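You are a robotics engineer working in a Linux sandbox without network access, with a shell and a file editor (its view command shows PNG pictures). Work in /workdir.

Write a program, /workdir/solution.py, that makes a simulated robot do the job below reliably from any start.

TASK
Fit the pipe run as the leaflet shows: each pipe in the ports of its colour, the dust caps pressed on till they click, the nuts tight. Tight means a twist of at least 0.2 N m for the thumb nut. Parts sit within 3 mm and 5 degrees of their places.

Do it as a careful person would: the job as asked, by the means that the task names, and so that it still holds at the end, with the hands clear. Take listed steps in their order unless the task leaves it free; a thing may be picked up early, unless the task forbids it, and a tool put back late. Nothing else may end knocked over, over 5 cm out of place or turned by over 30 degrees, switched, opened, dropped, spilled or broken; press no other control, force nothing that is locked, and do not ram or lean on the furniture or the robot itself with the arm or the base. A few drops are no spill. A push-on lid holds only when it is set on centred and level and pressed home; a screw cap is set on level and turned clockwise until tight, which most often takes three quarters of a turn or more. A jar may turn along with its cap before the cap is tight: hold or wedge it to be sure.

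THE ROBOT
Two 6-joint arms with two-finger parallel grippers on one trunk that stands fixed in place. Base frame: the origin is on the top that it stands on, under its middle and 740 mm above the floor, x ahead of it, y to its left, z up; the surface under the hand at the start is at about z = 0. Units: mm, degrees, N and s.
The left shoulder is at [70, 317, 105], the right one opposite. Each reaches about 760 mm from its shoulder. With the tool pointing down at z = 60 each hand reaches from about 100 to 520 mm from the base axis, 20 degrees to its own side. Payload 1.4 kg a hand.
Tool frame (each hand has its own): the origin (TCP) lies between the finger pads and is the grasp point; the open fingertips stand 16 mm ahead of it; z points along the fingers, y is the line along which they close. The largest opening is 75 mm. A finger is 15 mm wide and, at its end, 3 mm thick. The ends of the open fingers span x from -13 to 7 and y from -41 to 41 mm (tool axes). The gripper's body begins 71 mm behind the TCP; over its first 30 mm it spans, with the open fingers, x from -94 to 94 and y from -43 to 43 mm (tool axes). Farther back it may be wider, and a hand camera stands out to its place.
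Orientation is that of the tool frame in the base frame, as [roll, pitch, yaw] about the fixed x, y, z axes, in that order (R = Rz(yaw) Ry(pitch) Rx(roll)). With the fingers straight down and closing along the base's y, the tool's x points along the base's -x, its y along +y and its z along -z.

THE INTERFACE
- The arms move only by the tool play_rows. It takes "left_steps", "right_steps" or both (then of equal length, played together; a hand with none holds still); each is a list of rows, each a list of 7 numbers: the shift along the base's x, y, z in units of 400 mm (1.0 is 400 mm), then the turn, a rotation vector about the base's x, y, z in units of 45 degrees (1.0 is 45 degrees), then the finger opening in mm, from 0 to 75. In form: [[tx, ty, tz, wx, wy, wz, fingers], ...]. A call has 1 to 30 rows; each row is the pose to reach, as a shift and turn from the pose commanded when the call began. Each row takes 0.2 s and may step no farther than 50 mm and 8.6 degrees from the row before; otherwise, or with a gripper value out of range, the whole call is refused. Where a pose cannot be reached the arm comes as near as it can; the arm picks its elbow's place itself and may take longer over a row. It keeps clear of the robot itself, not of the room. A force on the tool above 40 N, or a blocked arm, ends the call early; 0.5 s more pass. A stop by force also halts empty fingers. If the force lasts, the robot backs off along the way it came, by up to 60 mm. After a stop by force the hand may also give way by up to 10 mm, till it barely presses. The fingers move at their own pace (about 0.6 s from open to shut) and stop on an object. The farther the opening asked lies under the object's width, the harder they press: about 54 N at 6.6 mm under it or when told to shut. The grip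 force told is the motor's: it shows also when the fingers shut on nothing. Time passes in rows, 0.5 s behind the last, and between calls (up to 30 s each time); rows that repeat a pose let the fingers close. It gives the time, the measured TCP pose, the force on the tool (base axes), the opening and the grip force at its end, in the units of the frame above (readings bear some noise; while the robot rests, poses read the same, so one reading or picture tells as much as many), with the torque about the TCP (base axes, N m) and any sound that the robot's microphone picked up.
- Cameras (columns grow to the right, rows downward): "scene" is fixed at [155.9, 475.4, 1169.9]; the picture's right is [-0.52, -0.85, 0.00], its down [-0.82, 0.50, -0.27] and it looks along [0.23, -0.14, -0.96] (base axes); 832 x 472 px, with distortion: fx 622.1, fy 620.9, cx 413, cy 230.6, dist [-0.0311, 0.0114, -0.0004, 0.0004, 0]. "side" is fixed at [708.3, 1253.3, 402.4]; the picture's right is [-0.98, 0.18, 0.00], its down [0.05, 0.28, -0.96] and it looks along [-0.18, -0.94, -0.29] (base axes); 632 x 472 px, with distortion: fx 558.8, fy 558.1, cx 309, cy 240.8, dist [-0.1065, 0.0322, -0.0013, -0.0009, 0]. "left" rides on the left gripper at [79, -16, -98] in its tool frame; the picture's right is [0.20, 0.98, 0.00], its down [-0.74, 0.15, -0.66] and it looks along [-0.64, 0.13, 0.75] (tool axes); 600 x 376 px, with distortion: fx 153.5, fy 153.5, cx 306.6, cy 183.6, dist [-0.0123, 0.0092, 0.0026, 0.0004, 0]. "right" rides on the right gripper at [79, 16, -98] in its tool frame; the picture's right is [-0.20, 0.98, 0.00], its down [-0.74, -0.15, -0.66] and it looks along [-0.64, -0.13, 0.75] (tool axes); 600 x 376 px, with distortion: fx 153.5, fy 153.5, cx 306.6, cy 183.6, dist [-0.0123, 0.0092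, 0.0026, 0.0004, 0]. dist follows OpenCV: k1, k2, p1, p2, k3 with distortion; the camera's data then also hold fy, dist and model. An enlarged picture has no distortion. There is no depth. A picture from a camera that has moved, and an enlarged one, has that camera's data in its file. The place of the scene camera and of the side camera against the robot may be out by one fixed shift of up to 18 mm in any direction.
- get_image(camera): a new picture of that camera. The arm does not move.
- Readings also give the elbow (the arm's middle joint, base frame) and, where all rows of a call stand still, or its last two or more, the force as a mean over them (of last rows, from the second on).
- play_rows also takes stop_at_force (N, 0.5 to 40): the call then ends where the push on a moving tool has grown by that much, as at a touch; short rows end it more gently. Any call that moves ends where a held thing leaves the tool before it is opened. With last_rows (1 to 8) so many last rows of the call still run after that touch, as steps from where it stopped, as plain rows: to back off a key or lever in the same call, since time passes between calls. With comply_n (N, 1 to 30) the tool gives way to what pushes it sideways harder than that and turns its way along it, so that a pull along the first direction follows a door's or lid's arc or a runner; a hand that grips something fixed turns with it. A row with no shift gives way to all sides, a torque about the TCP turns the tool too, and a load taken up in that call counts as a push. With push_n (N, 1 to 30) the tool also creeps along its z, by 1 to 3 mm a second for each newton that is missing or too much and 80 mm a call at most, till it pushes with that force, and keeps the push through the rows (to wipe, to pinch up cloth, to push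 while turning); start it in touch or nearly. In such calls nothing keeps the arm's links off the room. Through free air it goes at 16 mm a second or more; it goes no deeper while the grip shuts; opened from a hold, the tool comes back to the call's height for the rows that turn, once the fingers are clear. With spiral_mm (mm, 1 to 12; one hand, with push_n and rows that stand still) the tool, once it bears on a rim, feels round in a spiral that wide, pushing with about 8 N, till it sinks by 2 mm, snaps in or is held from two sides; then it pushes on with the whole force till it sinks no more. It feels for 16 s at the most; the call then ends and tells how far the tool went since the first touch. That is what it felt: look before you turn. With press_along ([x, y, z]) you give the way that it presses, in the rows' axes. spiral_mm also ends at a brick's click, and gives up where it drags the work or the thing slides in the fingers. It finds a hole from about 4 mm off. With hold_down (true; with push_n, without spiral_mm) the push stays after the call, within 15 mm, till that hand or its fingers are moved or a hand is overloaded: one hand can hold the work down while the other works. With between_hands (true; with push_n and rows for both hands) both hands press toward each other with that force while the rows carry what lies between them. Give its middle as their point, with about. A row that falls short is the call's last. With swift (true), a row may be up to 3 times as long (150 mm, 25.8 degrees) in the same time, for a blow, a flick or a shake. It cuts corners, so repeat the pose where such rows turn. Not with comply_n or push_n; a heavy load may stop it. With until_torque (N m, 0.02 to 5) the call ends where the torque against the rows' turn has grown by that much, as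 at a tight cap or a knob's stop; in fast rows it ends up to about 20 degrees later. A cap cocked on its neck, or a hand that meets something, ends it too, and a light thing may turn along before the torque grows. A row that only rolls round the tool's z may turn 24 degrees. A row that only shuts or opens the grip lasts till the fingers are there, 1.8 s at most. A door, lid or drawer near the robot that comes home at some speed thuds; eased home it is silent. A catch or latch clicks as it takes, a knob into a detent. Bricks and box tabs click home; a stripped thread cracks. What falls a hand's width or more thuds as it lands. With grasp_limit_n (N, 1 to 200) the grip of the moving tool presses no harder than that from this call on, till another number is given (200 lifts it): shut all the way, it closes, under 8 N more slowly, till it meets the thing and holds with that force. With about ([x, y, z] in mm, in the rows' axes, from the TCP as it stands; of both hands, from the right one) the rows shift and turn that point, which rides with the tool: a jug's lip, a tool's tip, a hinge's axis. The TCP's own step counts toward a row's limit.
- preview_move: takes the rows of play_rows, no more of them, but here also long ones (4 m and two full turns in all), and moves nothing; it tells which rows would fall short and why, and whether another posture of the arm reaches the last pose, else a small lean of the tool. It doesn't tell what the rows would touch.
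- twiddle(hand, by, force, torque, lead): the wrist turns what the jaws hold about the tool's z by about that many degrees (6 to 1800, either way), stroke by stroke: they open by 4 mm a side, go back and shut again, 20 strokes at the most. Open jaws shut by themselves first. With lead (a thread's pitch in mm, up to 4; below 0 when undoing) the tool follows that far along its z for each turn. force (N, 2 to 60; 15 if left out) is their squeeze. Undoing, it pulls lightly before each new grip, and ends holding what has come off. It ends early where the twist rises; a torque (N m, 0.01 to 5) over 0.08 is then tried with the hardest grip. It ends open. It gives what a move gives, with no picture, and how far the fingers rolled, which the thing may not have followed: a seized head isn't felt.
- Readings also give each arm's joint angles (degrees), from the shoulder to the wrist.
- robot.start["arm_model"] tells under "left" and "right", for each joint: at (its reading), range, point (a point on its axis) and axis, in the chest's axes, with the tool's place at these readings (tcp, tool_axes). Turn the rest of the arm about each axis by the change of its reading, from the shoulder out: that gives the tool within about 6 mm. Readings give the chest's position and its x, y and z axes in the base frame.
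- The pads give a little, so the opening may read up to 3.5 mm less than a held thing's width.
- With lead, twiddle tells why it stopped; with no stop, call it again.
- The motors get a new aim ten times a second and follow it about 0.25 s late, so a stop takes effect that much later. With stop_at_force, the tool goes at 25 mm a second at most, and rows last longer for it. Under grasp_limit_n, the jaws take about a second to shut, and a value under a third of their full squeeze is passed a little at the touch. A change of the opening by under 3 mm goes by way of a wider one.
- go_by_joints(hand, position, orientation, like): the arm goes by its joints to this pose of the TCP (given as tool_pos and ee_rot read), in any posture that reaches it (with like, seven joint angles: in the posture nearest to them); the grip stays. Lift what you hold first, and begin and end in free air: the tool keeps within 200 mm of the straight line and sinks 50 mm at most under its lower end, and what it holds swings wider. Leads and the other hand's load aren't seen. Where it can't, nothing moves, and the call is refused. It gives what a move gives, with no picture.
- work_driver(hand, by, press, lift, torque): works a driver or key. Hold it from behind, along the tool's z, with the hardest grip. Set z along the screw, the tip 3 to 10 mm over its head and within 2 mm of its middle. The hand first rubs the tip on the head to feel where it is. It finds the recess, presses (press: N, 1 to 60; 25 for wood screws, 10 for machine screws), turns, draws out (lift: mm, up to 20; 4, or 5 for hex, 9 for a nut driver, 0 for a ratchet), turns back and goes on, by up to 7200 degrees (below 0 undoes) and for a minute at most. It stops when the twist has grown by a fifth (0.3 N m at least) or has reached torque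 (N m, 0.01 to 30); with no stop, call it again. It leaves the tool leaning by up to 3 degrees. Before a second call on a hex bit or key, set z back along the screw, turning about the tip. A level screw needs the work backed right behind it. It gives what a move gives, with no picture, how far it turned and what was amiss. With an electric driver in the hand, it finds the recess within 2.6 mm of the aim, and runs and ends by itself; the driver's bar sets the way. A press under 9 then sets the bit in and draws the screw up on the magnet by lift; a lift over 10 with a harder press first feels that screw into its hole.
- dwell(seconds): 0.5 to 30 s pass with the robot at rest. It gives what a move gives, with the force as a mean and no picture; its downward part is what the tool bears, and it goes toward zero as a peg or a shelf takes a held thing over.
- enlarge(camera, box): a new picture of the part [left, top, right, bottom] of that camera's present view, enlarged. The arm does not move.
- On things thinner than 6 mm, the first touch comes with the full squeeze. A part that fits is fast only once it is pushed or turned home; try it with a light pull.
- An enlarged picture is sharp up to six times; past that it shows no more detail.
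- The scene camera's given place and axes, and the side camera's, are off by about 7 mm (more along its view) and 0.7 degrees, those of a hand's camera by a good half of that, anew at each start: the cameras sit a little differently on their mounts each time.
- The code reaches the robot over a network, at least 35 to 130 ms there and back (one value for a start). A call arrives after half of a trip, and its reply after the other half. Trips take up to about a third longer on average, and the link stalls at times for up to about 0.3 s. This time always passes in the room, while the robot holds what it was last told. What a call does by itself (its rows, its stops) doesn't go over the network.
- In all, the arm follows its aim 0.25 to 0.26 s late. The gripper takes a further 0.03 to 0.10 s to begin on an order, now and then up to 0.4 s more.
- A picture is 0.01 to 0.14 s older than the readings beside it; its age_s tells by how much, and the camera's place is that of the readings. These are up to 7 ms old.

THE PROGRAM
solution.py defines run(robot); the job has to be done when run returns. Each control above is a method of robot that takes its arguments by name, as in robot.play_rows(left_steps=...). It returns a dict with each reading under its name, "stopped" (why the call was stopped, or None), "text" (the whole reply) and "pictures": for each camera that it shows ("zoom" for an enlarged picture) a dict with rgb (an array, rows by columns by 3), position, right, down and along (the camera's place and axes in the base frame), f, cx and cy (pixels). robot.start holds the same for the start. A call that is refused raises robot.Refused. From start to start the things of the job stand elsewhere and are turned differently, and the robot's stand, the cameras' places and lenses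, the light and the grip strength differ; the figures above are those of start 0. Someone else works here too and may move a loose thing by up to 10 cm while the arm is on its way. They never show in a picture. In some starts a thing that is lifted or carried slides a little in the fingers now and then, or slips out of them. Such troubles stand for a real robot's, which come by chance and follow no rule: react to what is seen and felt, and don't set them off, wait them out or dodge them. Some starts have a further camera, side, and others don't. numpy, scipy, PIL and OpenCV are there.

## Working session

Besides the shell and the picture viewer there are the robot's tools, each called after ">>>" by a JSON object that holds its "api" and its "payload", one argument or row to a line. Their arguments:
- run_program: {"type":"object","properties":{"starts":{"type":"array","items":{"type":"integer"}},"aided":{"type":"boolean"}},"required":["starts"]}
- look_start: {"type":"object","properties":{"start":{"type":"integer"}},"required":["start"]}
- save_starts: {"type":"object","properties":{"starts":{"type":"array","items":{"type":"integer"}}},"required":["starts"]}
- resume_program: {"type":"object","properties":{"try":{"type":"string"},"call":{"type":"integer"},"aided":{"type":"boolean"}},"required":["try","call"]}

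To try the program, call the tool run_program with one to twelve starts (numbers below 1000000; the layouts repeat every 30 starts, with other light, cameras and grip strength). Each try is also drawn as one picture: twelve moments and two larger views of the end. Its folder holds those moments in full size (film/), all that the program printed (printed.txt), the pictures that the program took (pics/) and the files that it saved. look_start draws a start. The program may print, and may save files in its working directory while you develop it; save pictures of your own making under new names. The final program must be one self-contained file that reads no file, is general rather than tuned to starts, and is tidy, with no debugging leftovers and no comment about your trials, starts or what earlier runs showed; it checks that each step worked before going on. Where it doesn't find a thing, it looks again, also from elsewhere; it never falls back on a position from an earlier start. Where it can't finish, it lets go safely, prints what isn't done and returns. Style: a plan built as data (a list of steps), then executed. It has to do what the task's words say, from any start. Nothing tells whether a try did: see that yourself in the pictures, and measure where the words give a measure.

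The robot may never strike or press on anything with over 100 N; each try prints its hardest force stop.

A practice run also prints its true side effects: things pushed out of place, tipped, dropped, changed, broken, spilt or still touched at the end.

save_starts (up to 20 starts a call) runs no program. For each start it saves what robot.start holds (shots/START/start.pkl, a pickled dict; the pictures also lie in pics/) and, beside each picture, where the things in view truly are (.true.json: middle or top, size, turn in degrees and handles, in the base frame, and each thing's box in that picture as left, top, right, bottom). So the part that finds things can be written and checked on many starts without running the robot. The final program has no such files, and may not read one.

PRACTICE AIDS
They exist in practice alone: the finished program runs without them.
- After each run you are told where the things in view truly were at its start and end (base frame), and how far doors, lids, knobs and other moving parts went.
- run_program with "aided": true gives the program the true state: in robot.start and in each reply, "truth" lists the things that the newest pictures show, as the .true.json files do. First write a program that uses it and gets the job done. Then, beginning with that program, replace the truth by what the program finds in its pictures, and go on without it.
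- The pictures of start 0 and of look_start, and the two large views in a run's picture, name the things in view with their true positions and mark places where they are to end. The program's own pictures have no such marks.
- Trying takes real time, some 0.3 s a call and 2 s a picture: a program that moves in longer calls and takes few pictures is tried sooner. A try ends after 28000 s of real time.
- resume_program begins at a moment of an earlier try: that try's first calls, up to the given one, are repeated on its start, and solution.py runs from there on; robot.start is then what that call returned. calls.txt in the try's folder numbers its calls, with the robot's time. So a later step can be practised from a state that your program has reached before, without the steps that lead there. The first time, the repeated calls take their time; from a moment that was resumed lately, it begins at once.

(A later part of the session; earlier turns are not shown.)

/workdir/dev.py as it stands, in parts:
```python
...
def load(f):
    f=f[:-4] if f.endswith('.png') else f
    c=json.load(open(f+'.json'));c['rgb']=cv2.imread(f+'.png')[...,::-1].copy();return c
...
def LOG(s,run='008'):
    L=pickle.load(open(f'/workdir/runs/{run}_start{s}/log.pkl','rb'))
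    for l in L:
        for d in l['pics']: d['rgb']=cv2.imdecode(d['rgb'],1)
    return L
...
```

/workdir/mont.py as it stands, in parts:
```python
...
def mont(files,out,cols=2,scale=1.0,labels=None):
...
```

```bash
cd /workdir && sed -n 288,318p src/b_vision.py; cat src/d_world.py src/e_space.py src/f_arm.py
```

```text
        rows = slice(None, None, stride)
        found = e.response(uv[rows, None, :] + np.einsum("nik,ck->nci", J[rows], nudges), 0.7 * step, rows)
        score += e.trust[rows] @ (found / (found + 0.25))
        weight += e.trust[rows].sum()
    score = score.reshape(grid.shape[:3]) / weight * (1 - 0.012 * (grid ** 2).sum(-1))
    peaks = np.nonzero((score == ndimage.maximum_filter(score, 3)).ravel() & (score.ravel() >= 0.7 * score.max()))[0]
    return nudges[peaks[np.argsort(-score.ravel()[peaks])[:keep]]], step


def refine(edges, T, guess, prior, width):
    """Draws the model's edges onto the nearest ones in the pictures."""
    for rounds in range(12):
        H, b, support, weight = np.zeros((6, 6)), np.zeros(6), 0.0, 0.0
        offsets = np.linspace(-2.5, 2.5, 21) * width
        for e in edges:
            uv, J = e.project(T)
            found = e.response(uv[:, None, :] + e.normal[:, None, :] * offsets[:, None], width / 2)
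            peak = (found[:, 1:-1] >= found[:, :-2]) & (found[:, 1:-1] > found[:, 2:])
            merit = peak * found[:, 1:-1] / (found[:, 1:-1] + 0.25) * np.exp(-0.25 * (offsets[1:-1] / width) ** 2)
            k, rows = merit.argmax(1) + 1, np.arange(len(uv))
            low, top, high = found[rows, k - 1], found[rows, k], found[rows, k + 1]
            miss = offsets[k] + 0.25 * width * np.clip(0.5 * (high - low) / (2 * top - low - high + 1e-6), -1, 1)
            w = e.trust * firmness(top) * (merit.max(1) > 0) / (1 + (miss / (0.8 * width)) ** 2) ** 2
            row = np.einsum("ni,nik->nk", e.normal, J)
            precision = w / (1.0 + (0.6 * e.scale) ** 2) / max(1.0, width / 2)
            H += row.T @ (row * precision[:, None])
            b += row.T @ (precision * miss)
            support, weight = support + w.sum(), weight + e.trust.sum()
        step = np.linalg.solve(H + prior, b - prior @ nudge_of(inv(guess) @ T))
        T = T @ nudge(step)
        if width <= 1.5 and step @ H @ step < 0.05:


# ---------------------------------------------------------------- what is known of the scene

# What lies between an arm's readings and the truth, with the usual value and spread of each term.
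FOOT, ZEROS, SAG, TIP, MOUNT, LOCAL = slice(0, 6), slice(6, 11), slice(11, 14), slice(14, 17), slice(17, 23), slice(23, 29)
ARM_TERMS = np.array([3, -3, -3, -0.15, -1, 0, 0, 0.3, 0, 0, 0, 0.055, 0.03, 0.3, -1, 0, -2, 1, 0, 3] + [0] * 9, float)
ARM_SPREAD = np.array([9, 5, 3.5, 0.4, 0.6, 0.5, 0.8, 0.8, 3, 2, 3.5, 0.03, 0.06, 0.15, 1.5, 1.5, 1.5,
                       5, 5, 5, 0.35, 0.35, 0.35, 1.0, 1.0, 1.0, 0.25, 0.25, 0.25])


def joint_errors(q, terms):
    shoulder, elbow, wrist = terms[SAG]
    return np.r_[0, terms[ZEROS]] + weight_torques(q) * (0, shoulder, elbow, wrist, wrist, 0)


def arm_ends(hand, terms):
    """The poses that go before and behind the nominal chain."""
    foot = arm_foot(hand)
    return pose(foot) @ nudge(terms[FOOT]) @ pose(-foot), pose(terms[TIP]) @ nudge(terms[LOCAL])


class Thing:
    """Its pose is given in its parent: an arm's tool, another thing, or the bench for None."""

    def __init__(self, kind, T, parent=None):
        self.kind, self.pose, self.parent = kind, T, parent
        self.slot, self.fitted = None, False

    def where(self):
        return self.pose if self.parent is None else self.parent.where() @ self.pose


class Scene:
    """Keeps the things' poses and the arms' calibration, as one Kalman filter over all that the hand cameras see."""

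    def __init__(self, arms):
        self.arms, self.things = arms, []
        for k, arm in enumerate(arms):
            arm.slot = slice(k * len(ARM_TERMS), (k + 1) * len(ARM_TERMS))
        self.cover = np.diag(np.tile(ARM_SPREAD ** 2, len(arms)))

    def put(self, thing, T, parent, spread):
        """Adds the thing, or forgets what was known of it, and gives it this pose."""
        if thing.slot is None:
            thing.slot = slice(len(self.cover), len(self.cover) + 6)
            self.cover = np.pad(self.cover, (0, 6))
        if thing not in self.things:
            self.things.append(thing)
        thing.pose, thing.parent = T, parent
        self.cover[thing.slot, :] = self.cover[:, thing.slot] = 0
        self.cover[thing.slot, thing.slot] = spread
        return thing

    def loosen(self, thing, spread):
        self.cover[thing.slot, thing.slot] += spread

    def drop(self, thing):
        self.things.remove(thing)
        if thing.slot.stop == len(self.cover):
            self.cover, thing.slot = self.cover[:-6, :-6].copy(), None

    def drift(self, arm):
        """The part of the calibration that holds only nearby fades with the way gone since the last look."""
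        gone = nudge_of(inv(arm.last_look) @ arm.where())
        keep = 0.95 * np.exp(-np.linalg.norm(gone[:3]) / 120 - np.linalg.norm(gone[3:]) / 25)
        local = np.arange(len(self.cover))[arm.slot][LOCAL]
        arm.terms[LOCAL] *= keep
        self.cover[local, :] *= keep
        self.cover[:, local] *= keep
        self.cover[local, local] += (1 - keep ** 2) * ARM_SPREAD[LOCAL] ** 2
        arm.last_look = arm.where()

    def sensitivity(self, arm, thing):
        """How the thing seems nudged, as this arm's camera sees it, by an error in each term of the filter."""
        H, back = np.zeros((6, len(self.cover))), inv(thing.where()) @ arm.camera()
        owners = [thing]
        while owners[-1].parent is not None:
            owners.append(owners[-1].parent)
        for owner in owners:
            if isinstance(owner, Thing) and owner.slot is not None:
                H[:, owner.slot] = carry_over(inv(thing.where()) @ owner.where())
        for moved in self.arms:
            if moved is arm or moved in owners:
                for k in range(len(ARM_TERMS)):
                    moved.terms[k] += 0.01
                    H[:, moved.slot.start + k] = nudge_of(back @ inv(arm.camera()) @ thing.where()) / 0.01
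                    moved.terms[k] -= 0.01
        return H

    def in_view(self, arm, but=None):
        """All else that is known, as a list of (solids, pose)."""
        others = [(t.kind.solids, t.where()) for t in self.things if t is not but and t.kind is not ROOM]
        return others + [(gripper_solids(arm.width), arm.where())] * (but is None or but.slot is not None)

    def measure(self, arm, thing, pictures, start=None):
        H = self.sensitivity(arm, thing)
        spread = H @ self.cover @ H.T + spread_of(0.02, 0.02, 0.02, 0.005, 0.005, 0.005)
        fit = fit_body(pictures, arm.camera(), thing.kind.solids, thing.where(), spread, self.in_view(arm, thing), start=start)
        fit.sensitivity, fit.spread = H, spread
        return fit

    def accept(self, arm, thing, fit):
        seen = inv(arm.camera()) @ fit.pose
        gain = self.cover @ fit.sensitivity.T @ np.linalg.inv(fit.spread)
        for _ in range(3):
            change = gain @ nudge_of(inv(thing.where()) @ arm.camera() @ seen)
            for each in self.arms:
                each.terms += change[each.slot]
            for each in self.things:
                each.pose = each.pose @ nudge(change[each.slot])
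        left = np.linalg.inv(np.linalg.inv(fit.spread) + 0.3 * fit.info)
        self.cover -= gain @ (fit.spread - left) @ gain.T
        self.cover = (self.cover + self.cover.T) / 2


# ---------------------------------------------------------------- keeping clear

POLE = [post(-8, 0, 0, 75, 56), Rod((-8, 0, 0), (-110, 0, 800), 34)]


def foot_solids(hand):
    x, y, _ = arm_foot(hand)
    return [box((x - 38, x + 38), (y - 102, y + 102), (0, 4)), post(x, y, 0, 65, 40), post(x, y, 65, 150, 56)]


class Obstacles:
    """Boxes and cylinders, from a list of (solids, pose)."""

    def __init__(self, scene):
        parts = [(T, *solid.bounds()) for solids, T in scene for solid in solids]
        parts = [(T @ inner, half, is_round) for T, inner, half, is_round in parts if half.min() > 0.6]
        self.frames, self.half, self.round = (np.array(column) for column in zip(*parts))

    def distances(self, points, rows=slice(None)):
        """From each obstacle to each point."""
        frames, half = self.frames[rows], self.half[rows, None, :]
        local = np.abs((points - frames[:, None, :3, 3]) @ frames[:, :3, :3])
        is_round = self.round[rows]
        local[is_round, :, 0] = np.hypot(local[is_round, :, 0], local[is_round, :, 1])
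        local -= half
        local[is_round, :, 1] = -99
        return np.sqrt((np.maximum(local, 0) ** 2).sum(-1)) + np.minimum(local.max(-1), 0)

    def gap(self, balls, enough=25.0):
        """The least gap to any of the balls, if under enough."""
        middle = balls[:, :3].mean(0)
        reach = (np.linalg.norm(balls[:, :3] - middle, axis=1) + balls[:, 3]).max()
        near = np.nonzero(self.distances(middle[None])[:, 0] < reach + enough)[0]
        return min(enough, (self.distances(balls[:, :3], near) - balls[:, 3]).min()) if len(near) else enough


def place_balls(T, balls):
    return np.c_[place(T, balls[:, :3]), balls[:, 3]]


class Space:
    """The room that one arm has, with its fingers at some opening and perhaps a thing between them."""

    def __init__(self, scene, arm, opening, ignore=None, load=None):
        self.arm = arm
        self.things = [(t.kind.solids, t.where()) for t in scene.things if t is not ignore and t.parent is not arm]
        fixed = [(POLE, np.eye(4))] + [(foot_solids(a.hand), arm_ends(a.hand, a.terms)[0]) for a in scene.arms]
        for other in scene.arms:
            if other is not arm:
                balls = np.vstack([other.link_balls(other.q), place_balls(other.where(), gripper_balls(other.hand, 0)[-6:])])
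                fixed += [([post(x, y, z - r, z + r, r + 8) for x, y, z, r in balls], np.eye(4)),
                          ([box((-100, 18), (-72, 72), (-95, 20))], other.where())]
        self.obstacles = Obstacles(self.things + fixed)
        balls = gripper_balls(arm.hand, opening)
        self.groups = [balls[balls[:, 2] > -20], balls[balls[:, 2] <= -20]] + ([] if load is None else [load])

    def gaps(self, q):
        """The gap to the nearest thing, and that to the bench."""
        T, links = self.arm.where(q), self.arm.link_balls(q)
        groups = [place_balls(T, balls) for balls in self.groups]
        hand = np.vstack(groups)
        own = np.linalg.norm(hand[::3, None, :3] - links[None, :4, :3], axis=-1) - hand[::3, None, 3] - links[:4, 3]
        gap = min([own.min()] + [self.obstacles.gap(balls) for balls in groups + [links[2:]]])
        return gap, (hand[:, 2] - hand[:, 3]).min()

    def gap(self, q):
        return min(self.gaps(q)) if joint_room(q) > -1 else -99.0

    def open_between(self, a, b, margin):
        steps = self.arm.rows_between(a, b, 22.0, 6.0)[:-1]
        return all(self.gap(q) >= margin for q in steps[len(steps) // 2::-1] + steps[len(steps) // 2 + 1:]) if steps else True

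    def route(self, start, goal):
        """Joint readings to pass on a short way from start to goal that keeps clear of everything."""
        margin = min(14.0, max(2.0, min(self.gap(start), self.gap(goal)) - 1.5))
        if self.open_between(start, goal, margin):
            return [goal]
        for scatter in (0, 25, 80):
            nodes = [start, goal] + [q for q in self.stopovers(start, goal, scatter) if self.gap(q) >= margin + 4]
            nodes = np.array(nodes)
            lengths = np.linalg.norm((nodes[:, None] - nodes) * (1, 1.3, 1, 0.6, 0.6, 0.3), axis=-1) + 4
            checked = {(0, 1)}
            lengths[0, 1] = lengths[1, 0] = np.inf
            for _ in range(60):
                before = dijkstra(lengths, indices=0, return_predecessors=True)[1]
                if before[1] < 0:
                    break
                way = [1]
                while way[0] != 0:
                    way.insert(0, before[way[0]])
                for i, j in zip(way, way[1:]):
                    if (i, j) not in checked and not self.open_between(nodes[i], nodes[j], margin):
                        lengths[i, j] = lengths[j, i] = np.inf
                        break
                    checked.add((i, j))
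                else:
                    return list(nodes[way[1:]])
        raise Trouble(f"no free way for the {self.arm.hand} arm")

    def stopovers(self, start, goal, scatter):
        """Postures raised above the straight way and drawn in toward the arm's foot, and some at random."""
        hand, found = self.arm.hand, []
        for share in (0.0, 0.5, 1.0):
            q = start + share * (goal - start)
            T, inward = forward(hand, q), -turn((0, 0, q[0]))[:, 0]
            found += [inverse(hand, shifted(T, up * UP + back * inward)) for up in (25, 55, 95, 150) for back in (0, 70, 160)]
            found.append(np.r_[q[0], HOME[1:5], q[5]])
        found = [np.clip(q, JOINT_LOW + 3, JOINT_HIGH - 3) for q in found if np.isfinite(q).all()]
        chance = np.random.default_rng(scatter)
        return found + [found[chance.integers(len(found))] + chance.normal(0, (20, 12, 12, 12, 20, 45)) for _ in range(scatter)]


# ---------------------------------------------------------------- driving an arm

FRICTION_LAG = np.array([0.54, 0.8, 0.95, 0.78, 0.85, 0.85])
GEAR_PLAY = np.array([0.18, 0.05, 0.02, 0.05, 0.08, 0.05])
JOINT_SPRING = np.radians([80.0, 80.0, 80.0, 25.0, 10.0, 10.0])
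HOME = np.array([0.0, -35.0, 110.0, 80.0, 0.0, 0.0])
OPEN = 75.0


class Trouble(Exception):
    """A step did not go as planned."""


class Arm:
    """Moves one arm along paths of joint readings, with commands that lead each joint by its friction's lag."""

    def __init__(self, robot, hand):
        self.robot, self.hand = robot, hand
        self.terms, self.parent, self.gain = ARM_TERMS.copy(), None, np.ones(3)
        self.lens = Picture(robot.start["pictures"][hand])
        self.q = self.aim = joints_of(hand, robot.start[hand + "_joint angles"])
        self.grip, self.sounds = OPEN, ""
        self.read(robot.start)
        self.last_look = self.where()

    def where(self, q=None):
        """The true pose of the tool, as far as it is known."""
        q = self.q if q is None else q
        before, behind = arm_ends(self.hand, self.terms)
        return before @ forward(self.hand, q + joint_errors(q, self.terms)) @ behind

    def camera(self, q=None):
        mount = self.terms[MOUNT]
        return self.where(q) @ shifted(camera_mount(self.hand), mount[:3]) @ pose(R=turn(mount[3:]))

    def joints(self, T):
        """The readings at which the tool truly has this pose, or each of a stack of poses."""
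        before, behind = arm_ends(self.hand, self.terms)
        q = inverse(self.hand, inv(before) @ T @ inv(behind))
        return q - joint_errors(q - joint_errors(q, self.terms), self.terms)

    def link_balls(self, q):
        """Balls along the upper arm (the first four), the forearm and the wrist."""
        _, shoulder, elbow, knuckle, wrist, _ = place(arm_ends(self.hand, self.terms)[0], chain(self.hand, q)[1])
        balls = [(*(shoulder + share * (elbow - shoulder)), 42) for share in (0.2, 0.4, 0.6, 0.8)]
        balls += [(*(elbow + share * (knuckle - elbow)), 55 if share in (0, 1) else 42) for share in (0, 0.25, 0.5, 0.75, 1)]
        return np.array(balls + [(*wrist, 74)])

    def read(self, reply):
        name = self.hand + "_"
        turned = Rotation.from_euler("xyz", reply[name + "ee_rot"], degrees=True).as_matrix()
        motors = joints_of(self.hand, reply[name + "joint angles"])
        again = inverse(self.hand, pose(reply[name + "tool_pos"], turned))
        if np.abs(again - motors).max() < 0.4:
            motors = (motors + again) / 2
        self.q = np.clip(self.q, motors - GEAR_PLAY, motors + GEAR_PLAY)
        self.width, self.squeeze = max(0.0, reply[name + "grip_width"]), reply[name + "grasp_force"]
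        self.force = np.array(reply[name + "force"])
        self.sounds += reply.get("text", "")

    def anchor(self):
        """Makes the commanded pose known, by commanding the present one outright."""
        aim = np.clip(self.q, JOINT_LOW + 1, JOINT_HIGH - 1)
        T = forward(self.hand, aim)
        angles = Rotation.from_matrix(T[:3, :3]).as_euler("xyz", degrees=True)
        self.read(self.robot.go_by_joints(hand=self.hand, position=list(T[:3, 3]), orientation=list(angles)))
        self.aim = aim

    def play(self, aims, **options):
        aims = [np.clip(aim, JOINT_LOW, JOINT_HIGH) for aim in aims]
        aims = [q for a, b in zip([self.aim] + aims, aims) for q in self.rows_between(a, b, 46.0, 8.0)]
        for first in range(0, len(aims), 30):
            origin, rows = forward(self.hand, self.aim), []
            for aim in aims[first:first + 30]:
                T = forward(self.hand, aim)
                rows.append([*(T[:3, 3] - origin[:3, 3]) / 400, *turn_of(T[:3, :3] @ origin[:3, :3].T) / 45, self.grip])
            reply = self.robot.play_rows(**{self.hand + "_steps": rows}, **options)
            self.aim = aim
            self.read(reply)
            TRACE.append((self.hand, reply["t"], self.aim.copy(), self.q.copy(), self.force, self.width, self.squeeze, reply["text"]))  #dbg
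            if reply["stopped"]:
                self.anchor()
                raise Trouble(f"the {self.hand} arm was stopped: {reply['stopped']}")

    def rows_between(self, a, b, stride, swing):
        """Even steps from a to b, none of which shifts the tool by more than stride or turns it by more than swing."""
        rates = np.array([jacobian(self.hand, q) @ (b - a) for q in (a, (a + b) / 2, b)])
        shift, turned = (np.linalg.norm(part, axis=1).max() for part in (rates[:, :3], rates[:, 3:]))
        count = int(max(1, np.ceil(max(shift / stride, turned / swing, np.abs(b - a).max() / swing))))
        return [a + (b - a) * (k + 1) / count for k in range(count)]

    def follow(self, path, stride=36.0):
        """Goes through the joint readings of path, by at most stride mm a row."""
        aims, last, lead = [], self.q, self.aim - self.q
        for point in path:
            moving = np.abs(point - last) > 0.12
            lead = np.where(moving, FRICTION_LAG * np.sign(point - last), lead)
            point = np.where(moving, point, last)
            aims += [q + lead for q in self.rows_between(last, point, stride, min(6.5, stride / 3))]
            aims += aims[-1:] * (stride > 20)
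            self.q, last = np.where(np.abs(point - last) > 1, point - lead, self.q), point
        self.play(aims + aims[-1:])
        if stride > 20 and np.abs(self.q - last).max() > 4:
            self.anchor()
            raise Trouble(f"the {self.hand} arm fell short")

    def line_to(self, T):
        """Joint readings along the straight line from here to this pose."""
        start = self.where()
        way = nudge_of(inv(start) @ T)
        count = int(np.linalg.norm(way[:3]) / 18) + 1
        path = self.joints(np.array([start @ nudge(way * (k + 1) / count) for k in range(count)]))
        if joint_room(path).min() < -2:
            raise Trouble(f"the {self.hand} arm cannot go straight on")
        return list(path)

    def trim(self, change):
        """Turns the joints by these small angles, and eases the pull on those that are to stay."""
        lag, way = self.aim - self.q, np.sign(change)
        lead = np.where(way * lag > 0.5 * FRICTION_LAG, lag, 0.7 * FRICTION_LAG * way)
        aim = self.q + np.where(np.abs(change) > 0.04, change + lead, np.clip(lag, -0.6 * FRICTION_LAG, 0.6 * FRICTION_LAG))
        self.play([(self.aim + 2 * aim) / 3, aim, aim])

    def lean_on(self, force):
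        """The turn of the joints' aims that makes the tool push with this force, in N along the base's axes."""
        return np.degrees(jacobian(self.hand, self.q)[:3].T @ force) / 1000 / JOINT_SPRING

    def set_grip(self, opening, **options):
        self.grip = float(np.clip(opening, 0, OPEN))
        self.play([self.aim] * 3, **options)

    def picture(self, window=(0, 0, 600, 376)):
        picture = Picture(self.robot.enlarge(camera=self.hand, box=[int(v) for v in window])["pictures"]["zoom"])
        SHOTS.append(picture)  #dbg
        return picture

    def window(self, points, margin=6.0):
        """The part of the camera's view that holds those of these points that it can see."""
        uv = self.lens.pixels(place(inv(self.camera()), points))
        uv = uv[self.lens.inside(uv, -10)]
        if not len(uv):
            raise Trouble(f"the {self.hand} camera cannot see the place")
        low, high, size = uv.min(0) - margin, uv.max(0) + margin, self.lens.size
        extent = size * np.clip(((high - low) / size).max(), 1 / 6, 1)
        corner = np.clip((low + high - extent) / 2, 0, size - extent)
        return np.r_[corner, corner + extent].round()
```

```bash
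cd /workdir && cat dev.py mock.py truth.py mont.py e4.py; ls runs; ls runs/008_start2 | head; cat shots/2/pics/*scene*.true.json | head -c 3500
```

```text
import pickle,sys,json,glob,time,os
for f in sorted(glob.glob('/workdir/src/[a-y]_*.py')): exec(compile(open(f).read(),f,'exec'))
from mont import mont
np.set_printoptions(precision=2,suppress=True,linewidth=200)
def load(f):
    f=f[:-4] if f.endswith('.png') else f
    c=json.load(open(f+'.json'));c['rgb']=cv2.imread(f+'.png')[...,::-1].copy();return c
def draw(p,camera,solids,T,others=(),scale=2,im=None,col=(255,0,255),spacing=5):
    if im is None: im=cv2.resize(p.rgb[...,::-1],None,fx=scale,fy=scale,interpolation=cv2.INTER_CUBIC)
    e=Edges(p,camera,solids,T,others,spacing)
    if len(e.points):
      for u,v in p.pixels(place(inv(camera)@T,e.points)): cv2.circle(im,(int(((u+.5)*scale-.5)*16),int(((v+.5)*scale-.5)*16)),12,col,-1,cv2.LINE_AA,4)
    return im
def plot(series,w=300,h=260,title='',line=True):
    im=np.full((h,w,3),255,np.uint8);X=np.concatenate([s[0] for s in series]);Y=np.concatenate([s[1] for s in series])
    x0,x1,y0,y1=X.min(),X.max()+1e-9,Y.min(),Y.max()+1e-9
    for (x,y),c in zip(series,[(200,0,0),(0,140,255),(0,150,0),(0,0,220),(150,0,150),(0,0,0)]):
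        P=np.c_[10+(np.array(x)-x0)/(x1-x0)*(w-20),h-25-(np.array(y)-y0)/(y1-y0)*(h-45)].astype(np.int32)
        if line: cv2.polylines(im,[P],False,c,1,cv2.LINE_AA)
        for p in P: cv2.circle(im,tuple(map(int,p)),2,c,-1)
    cv2.putText(im,f'{title} x {x0:.2f}..{x1:.2f} y {y0:.2f}..{y1:.2f}',(3,h-6),0,.4,(0,0,0),1,cv2.LINE_AA);return im
def LOG(s,run='008'):
    L=pickle.load(open(f'/workdir/runs/{run}_start{s}/log.pkl','rb'))
    for l in L:
        for d in l['pics']: d['rgb']=cv2.imdecode(d['rgb'],1)
    return L
from truth import truth
def true_things(s):
    out=[]
    for t in truth(s):
        n=t['name'].split();c=t['centre'];yaw=t['yaw']+(90 if t['size'][1]>t['size'][0]+5 else 0)
        if 'pipe' in n: out.append((n[0],flat_pose(c[0],c[1],t['foot_top_z'][0]+pipe_height(n[0]),yaw),t['tilt']))
        else: out.append((n[0] if 'block' in n else n[1],flat_pose(c[0],c[1],0,yaw),t['tilt']))
    return out
def true_base(s):
    G=[T for n,T,_ in true_things(s) if n=='green'][0]
    return G@flat_pose(-35.5,-390,-G[2,3],-90)
# kinematic stand-in for the robot: checks row limits, no physics, blank pictures
from dev import *
class Mock:
    class Refused(Exception): pass
    def __init__(s,start):
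        s.start=pickle.load(open(f'/workdir/shots/{start}/start.pkl','rb'));s.t=0;s.n=0
        s.q={h:joints_of(h,s.start[h+'_joint angles']) for h in SIDE};s.cmd={h:forward(h,s.q[h]) for h in SIDE};s.w={h:75 for h in SIDE}
    def reply(s):
        r=dict(t=s.t,stopped=None,text='');s.n+=1
        for h in SIDE:
            T=forward(h,s.q[h]);q=s.q[h];k=-SIDE[h]
            r.update({h+'_tool_pos':T[:3,3].round(1),h+'_ee_rot':Rotation.from_matrix(T[:3,:3]).as_euler('xyz',degrees=True).round(1),h+'_joint angles':np.round([k*q[0],q[1],0,q[2],q[3],90-k*q[4],-k*q[5]],1),h+'_grip_width':s.w[h],h+'_grasp_force':0,h+'_force':[0,0,0],h+'_moment':[0,0,0]})
        return r
    def go(s,h,T):
        s.cmd[h]=T;c=inverse(h,T);s.q[h]=np.clip(s.q[h],c-FRICTION_LAG*.9,c+FRICTION_LAG*.9)
    def go_by_joints(s,hand,position,orientation):
        s.go(hand,pose(position,Rotation.from_euler('xyz',orientation,degrees=True).as_matrix()));return s.reply()
    def play_rows(s,left_steps=None,right_steps=None,**k):
        for h,rows in (('left',left_steps),('right',right_steps)):
            if rows is None: continue
            assert 1<=len(rows)<=30;O=s.cmd[h]
            for r in rows:
                T=pose(O[:3,3]+np.array(r[:3])*400,turn(np.array(r[3:6])*45)@O[:3,:3]);d=nudge_of(inv(s.cmd[h])@T)
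                assert np.linalg.norm(d[:3])<=50 and np.linalg.norm(d[3:])<=8.6,d
                s.go(h,T);s.w[h]=r[6];s.t+=.2
        s.t+=.6;return s.reply()
    def get_image(s,camera): return dict(pictures={camera:s.start['pictures'][camera]})
    def enlarge(s,camera,box): return dict(pictures={'zoom':s.start['pictures'][camera]})
if __name__=='__main__':
    ns={};exec(open('/workdir/solution.py').read(),ns);os.makedirs('/tmp/mock',exist_ok=True);os.chdir('/tmp/mock')
    for st in sys.argv[1:]:
        m=Mock(int(st));ns['run'](m);print(st,m.t,m.n)
import json,glob,numpy as np
def truth(s):
    out=[]
    for f in sorted(glob.glob(f'/workdir/shots/{s}/pics/*.true.json')):
        for t in json.load(open(f))['things']:
            if not any(t['name']==o['name'] and np.allclose(t['centre'],o['centre'],atol=2) for o in out): out.append(t)
    return out
import sys, numpy as np, cv2
def mont(files,out,cols=2,scale=1.0,labels=None):
    ims=[]
    for i,f in enumerate(files):
        im=cv2.imread(f) if isinstance(f,str) else f
        if im is None: continue
        if scale!=1: im=cv2.resize(im,None,fx=scale,fy=scale,interpolation=cv2.INTER_AREA if scale<1 else cv2.INTER_CUBIC)
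        im=im.copy()
        l=labels[i] if labels else (f[-32:] if isinstance(f,str) else str(i))
        cv2.putText(im,l,(4,14),0,0.45,(0,0,0),3);cv2.putText(im,l,(4,14),0,0.45,(255,255,0),1)
        ims.append(im)
    h=max(i.shape[0] for i in ims);w=max(i.shape[1] for i in ims)
    rows=(len(ims)+cols-1)//cols
    M=np.zeros((rows*h,cols*w,3),np.uint8)
    for k,im in enumerate(ims):
        r,c=divmod(k,cols);M[r*h:r*h+im.shape[0],c*w:c*w+im.shape[1]]=im
    cv2.imwrite(out,M)
if __name__=='__main__':
    mont(sys.argv[4:],sys.argv[1],int(sys.argv[2]),float(sys.argv[3]))

import pickle,time
np.set_printoptions(precision=2,suppress=True,linewidth=200)
def run(robot):
    log=[];arms={h:Arm(robot,h) for h in SIDE};rng=np.random.default_rng(2)
    def rec(a,tag,wins=(None,),**k):
        pics=[]
        for w in wins:
            d=robot.get_image(camera=a.hand)['pictures'][a.hand] if w is None else robot.enlarge(camera=a.hand,box=list(w))['pictures']['zoom']
            d=dict(d);d['rgb']=cv2.imencode('.png',d['rgb'])[1];pics.append(d)
        log.append(dict(h=a.hand,tag=tag,q=a.q.copy(),aim=a.aim.copy(),width=a.width,force=a.force,pics=pics,**k))
    TILES=[(0,0,300,188),(300,0,600,188),(0,188,300,376),(300,188,600,376)]
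    def park(a): return np.array([90*SIDE[a.hand],-35,110,80,0,0.])
    try:
        for a in arms.values():
            a.anchor();a.follow([np.r_[a.q[0],park(a)[1:]],park(a)])
        for a in arms.values():
            a.follow([np.r_[0,park(a)[1:]]])
            for g in (75,40,20,0):
                a.set_grip(g);rec(a,'finger',[(210,120,410,246)])
            a.set_grip(0)
            for s in (1,-1):
                a.follow([np.array([0,-25,85,85,s*45,-s*100.])]);rec(a,'survey',[None]+TILES)
            a.set_grip(75)
            n=0;last=a.q;fail=0
            while n<36 and fail<2000:
                fail+=1;az=SIDE[a.hand]*np.interp(n,[0,18,36],[-60,110,-60])+rng.uniform(-1,1)*(15+fail/10);r=rng.uniform(150,560)
                p=arm_foot(a.hand)+turn((0,0,az))@[r,0,rng.uniform(150,230)]
                T=pose(p,turn((0,0,az))@turn((rng.uniform(-25,25),rng.uniform(-35,10),0))@turn((0,0,rng.uniform(-100,100)))@TOOL_DOWN)
                q=inverse(a.hand,T)
                if q is None or (q>JOINT_HIGH-4).any() or (q<JOINT_LOW+4).any() or q[2]<30 or p[0]>400 or p[1]*SIDE[a.hand]<-120 or np.hypot(*p[:2])<230: continue
                mid=[forward(a.hand,last+(q-last)*t)[:3,3] for t in np.linspace(0,1,9)]
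                if min(m[2] for m in mid)<140 or max(m[0] for m in mid)>410: continue
                a.follow([q]);rec(a,'rand',goal=q);n+=1;last=q;fail=0
                if n%6==0:
                    for k in range(2):
                        g=inverse(a.hand,pose(rng.normal(0,1.2,3))@forward(a.hand,a.q))
                        for i in range(4): a.correct(g);rec(a,'settle',(),goal=g,i=i)
            a.follow([np.r_[a.q[0],park(a)[1:]],park(a)])
    except (Trouble,robot.Refused) as e: print('EXC',e)
    pickle.dump(log,open('log.pkl','wb'))
002_start0
003_start1
004_start1
004_start10
004_start13
004_start3
005_start18
006_start18
007_start0
007_start11
007_start13
007_start18
007_start2
007_start3
008_start0
008_start11
008_start13
008_start18
008_start2
calls.txt
film
film.png
log.pkl
pics
printed.txt
solution.py
{"time_s": 0.0, "things": [{"name": "red banded pipe", "centre": [342.0, 95.0, 27.0], "size": [226.0, 12.0, 45.0], "yaw": 0.0, "tilt": 0, "foot_top_z": [4.0, 49.0], "box": [540, 300, 589, 386]}, {"name": "yellow banded pipe", "centre": [343.0, -41.0, 23.0], "size": [226.0, 12.0, 45.0], "yaw": 174.0, "tilt": 0, "foot_top_z": [0.0, 45.0], "box": [482, 274, 541, 352]}, {"name": "blue banded pipe", "centre": [342.0, 58.0, 27.0], "size": [226.0, 12.0, 45.0], "yaw": 0.0, "tilt": 0, "foot_top_z": [4.0, 49.0], "box": [525, 292, 575, 378]}, {"name": "green banded pipe", "centre": [342.0, 169.0, 39.0], "size": [312.0, 12.0, 69.0], "yaw": 0.0, "tilt": 0, "foot_top_z": [4.0, 73.0], "box": [559, 299, 631, 423]}, {"name": "purple banded pipe", "centre": [342.0, 132.0, 39.0], "size": [312.0, 12.0, 69.0], "yaw": 0.0, "tilt": 0, "foot_top_z": [4.0, 73.0], "box": [545, 292, 617, 414]}, {"name": "black clamp block", "centre": [204.0, -662.0, 9.0], "size": [22.0, 136.0, 18.0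], "yaw": -88.0, "tilt": 0, "foot_top_z": [0.0, 18.0], "box": [300, 112, 336, 163]}, {"name": "black clamp block", "centre": [416.0, -499.0, 9.0], "size": [22.0, 136.0, 18.0], "yaw": -28.0, "tilt": 0, "foot_top_z": [0.0, 18.0], "box": [310, 215, 347, 269]}, {"name": "brown clamp block", "centre": [218.0, -466.0, 12.0], "size": [22.0, 136.0, 24.0], "yaw": 45.0, "tilt": 0, "foot_top_z": [0.0, 24.0], "box": [354, 168, 410, 192]}, {"name": "brown clamp block", "centre": [544.0, -615.0, 12.0], "size": [22.0, 136.0, 24.0], "yaw": -39.0, "tilt": 0, "foot_top_z": [0.0, 24.0], "box": [244, 235, 273, 292]}, {"name": "cream clamp block", "centre": [140.0, -561.0, 8.0], "size": [22.0, 136.0, 16.0], "yaw": -99.0, "tilt": 0, "foot_top_z": [0.0, 16.0], "box": [345, 111, 387, 159]}, {"name": "cream clamp block", "centre": [312.0, -510.0, 8.0], "size": [22.0, 136.0, 16.0], "yaw": -8.0, "tilt": 0, "foot_top_z": [0.0, 16.0], "box": [322, 183, 372, 225]}, {"name": "thumb nut", "centre": [454.0, -640.0, 10.0], "size": [27.0, 27.0, 20.0], "yaw": 44.0, "tilt": 0, "foot_top_z": [0.0, 20.0], "box": [264, 221, 277, 232]}, {"name": "thumb nut", "centre": [416.0, -760.0, 10.0], "size": [27.0, 27.0, 20.0], "yaw": 134.0, "tilt": 0, "foot_top_z": [0.0, 20.0], "box": [231, 183, 244, 195]}, {"name": "thumb nut", "centre": [322.0, -639.0, 10.0], "size": [27.0, 27.0, 20.0], "yaw": -77.0, "tilt": 0, "foot_top_z": [0.0, 20.0], "box": [294, 174, 306, 187]}, {"name": "thumb nut", "centre": [432.0, -325.0, 10.0], "size": [27.0, 27.0, 20.0], "yaw": 32.0, "tilt": 0, "foot_top_z": [0.0, 20.0], "box": [381, 278, 393, 291]}, {"name": "dust cap", "centre": [384.0, -704.0, 9.0], "size": [18.0, 18.0, 18.0], "yaw": 5.0, "tilt": 0, "foot_top_z": [0.0, 18.0], "box": [260, 185, 269, 195]}]}
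```

View /workdir/start0/pics/000_scene.png

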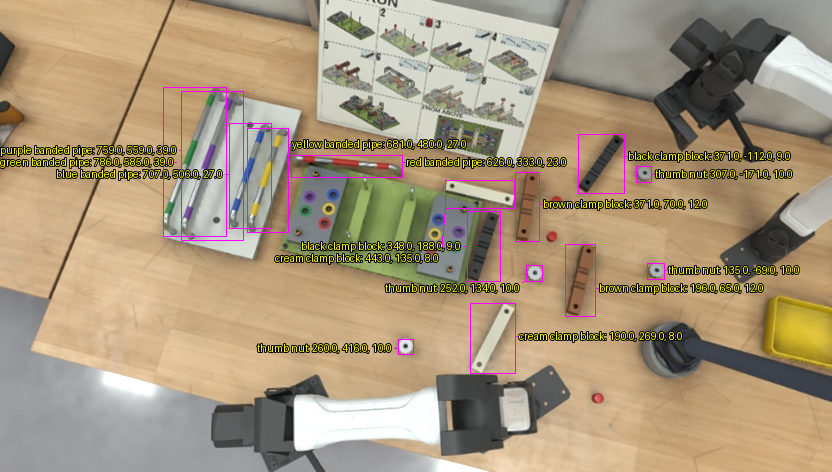

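```bash
cd /workdir && cat > t13.py <<'E'
from dev import *
for s in (2,):
    L=LOG(s)
    print([(l['h'],l['tag'],len(l['pics'])) for l in L if l['tag'] in('finger','survey')])
    ims=[]
    for l in L:
        if l['tag']=='survey':
            ims.append(l['pics'][0]['rgb'][...,::-1]); print(l['q'],l['pics'][0].keys(),l['pics'][1]['rgb'].shape,l['pics'][1]['f'])
    mont(ims,'v/a.png',2,1.0)
st=pickle.load(open('shots/2/start.pkl','rb'));print(st.keys(),st['pictures'].keys())
E
timeout 100 python3 t13.py; python3 mont.py v/b.png 3 0.62 shots/{1,2,3,4,5,6,7,8,9,10,11,12}/pics/*scene.png
```

```text
[('left', 'finger', 1), ('left', 'finger', 1), ('left', 'finger', 1), ('left', 'finger', 1), ('left', 'survey', 5), ('left', 'survey', 5), ('right', 'finger', 1), ('right', 'finger', 1), ('right', 'finger', 1), ('right', 'finger', 1), ('right', 'survey', 5), ('right', 'survey', 5)]
[ -0.26 -24.44  85.51  84.86  44.74 -99.26] dict_keys(['position', 'right', 'down', 'along', 'f', 'cx', 'cy', 'fy', 'dist', 'model', 'age_s', 'rgb']) (377, 600, 3) 305.1
[ -0.43 -25.77  84.9   85.   -44.41  99.48] dict_keys(['position', 'right', 'down', 'along', 'f', 'cx', 'cy', 'fy', 'dist', 'model', 'age_s', 'rgb']) (377, 600, 3) 305.1
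[ -0.33 -24.36  85.48  84.85  44.63 -99.  ] dict_keys(['position', 'right', 'down', 'along', 'f', 'cx', 'cy', 'fy', 'dist', 'model', 'age_s', 'rgb']) (377, 600, 3) 305.1
[ -0.36 -25.84  84.73  85.75 -44.44  99.52] dict_keys(['position', 'right', 'down', 'along', 'f', 'cx', 'cy', 'fy', 'dist', 'model', 'age_s', 'rgb']) (377, 600, 3) 305.1
dict_keys(['stopped', 'text', 't', 'left_tool_pos', 'left_ee_rot', 'left_force', 'left_moment', 'left_grip_width', 'left_grasp_force', 'left_joint angles', 'left_elbow', 'right_tool_pos', 'right_ee_rot', 'right_force', 'right_moment', 'right_grip_width', 'right_grasp_force', 'right_joint angles', 'right_elbow', 'chest position', 'chest axes', 'pictures', 'arm_model']) dict_keys(['scene', 'right', 'left', 'side'])
```

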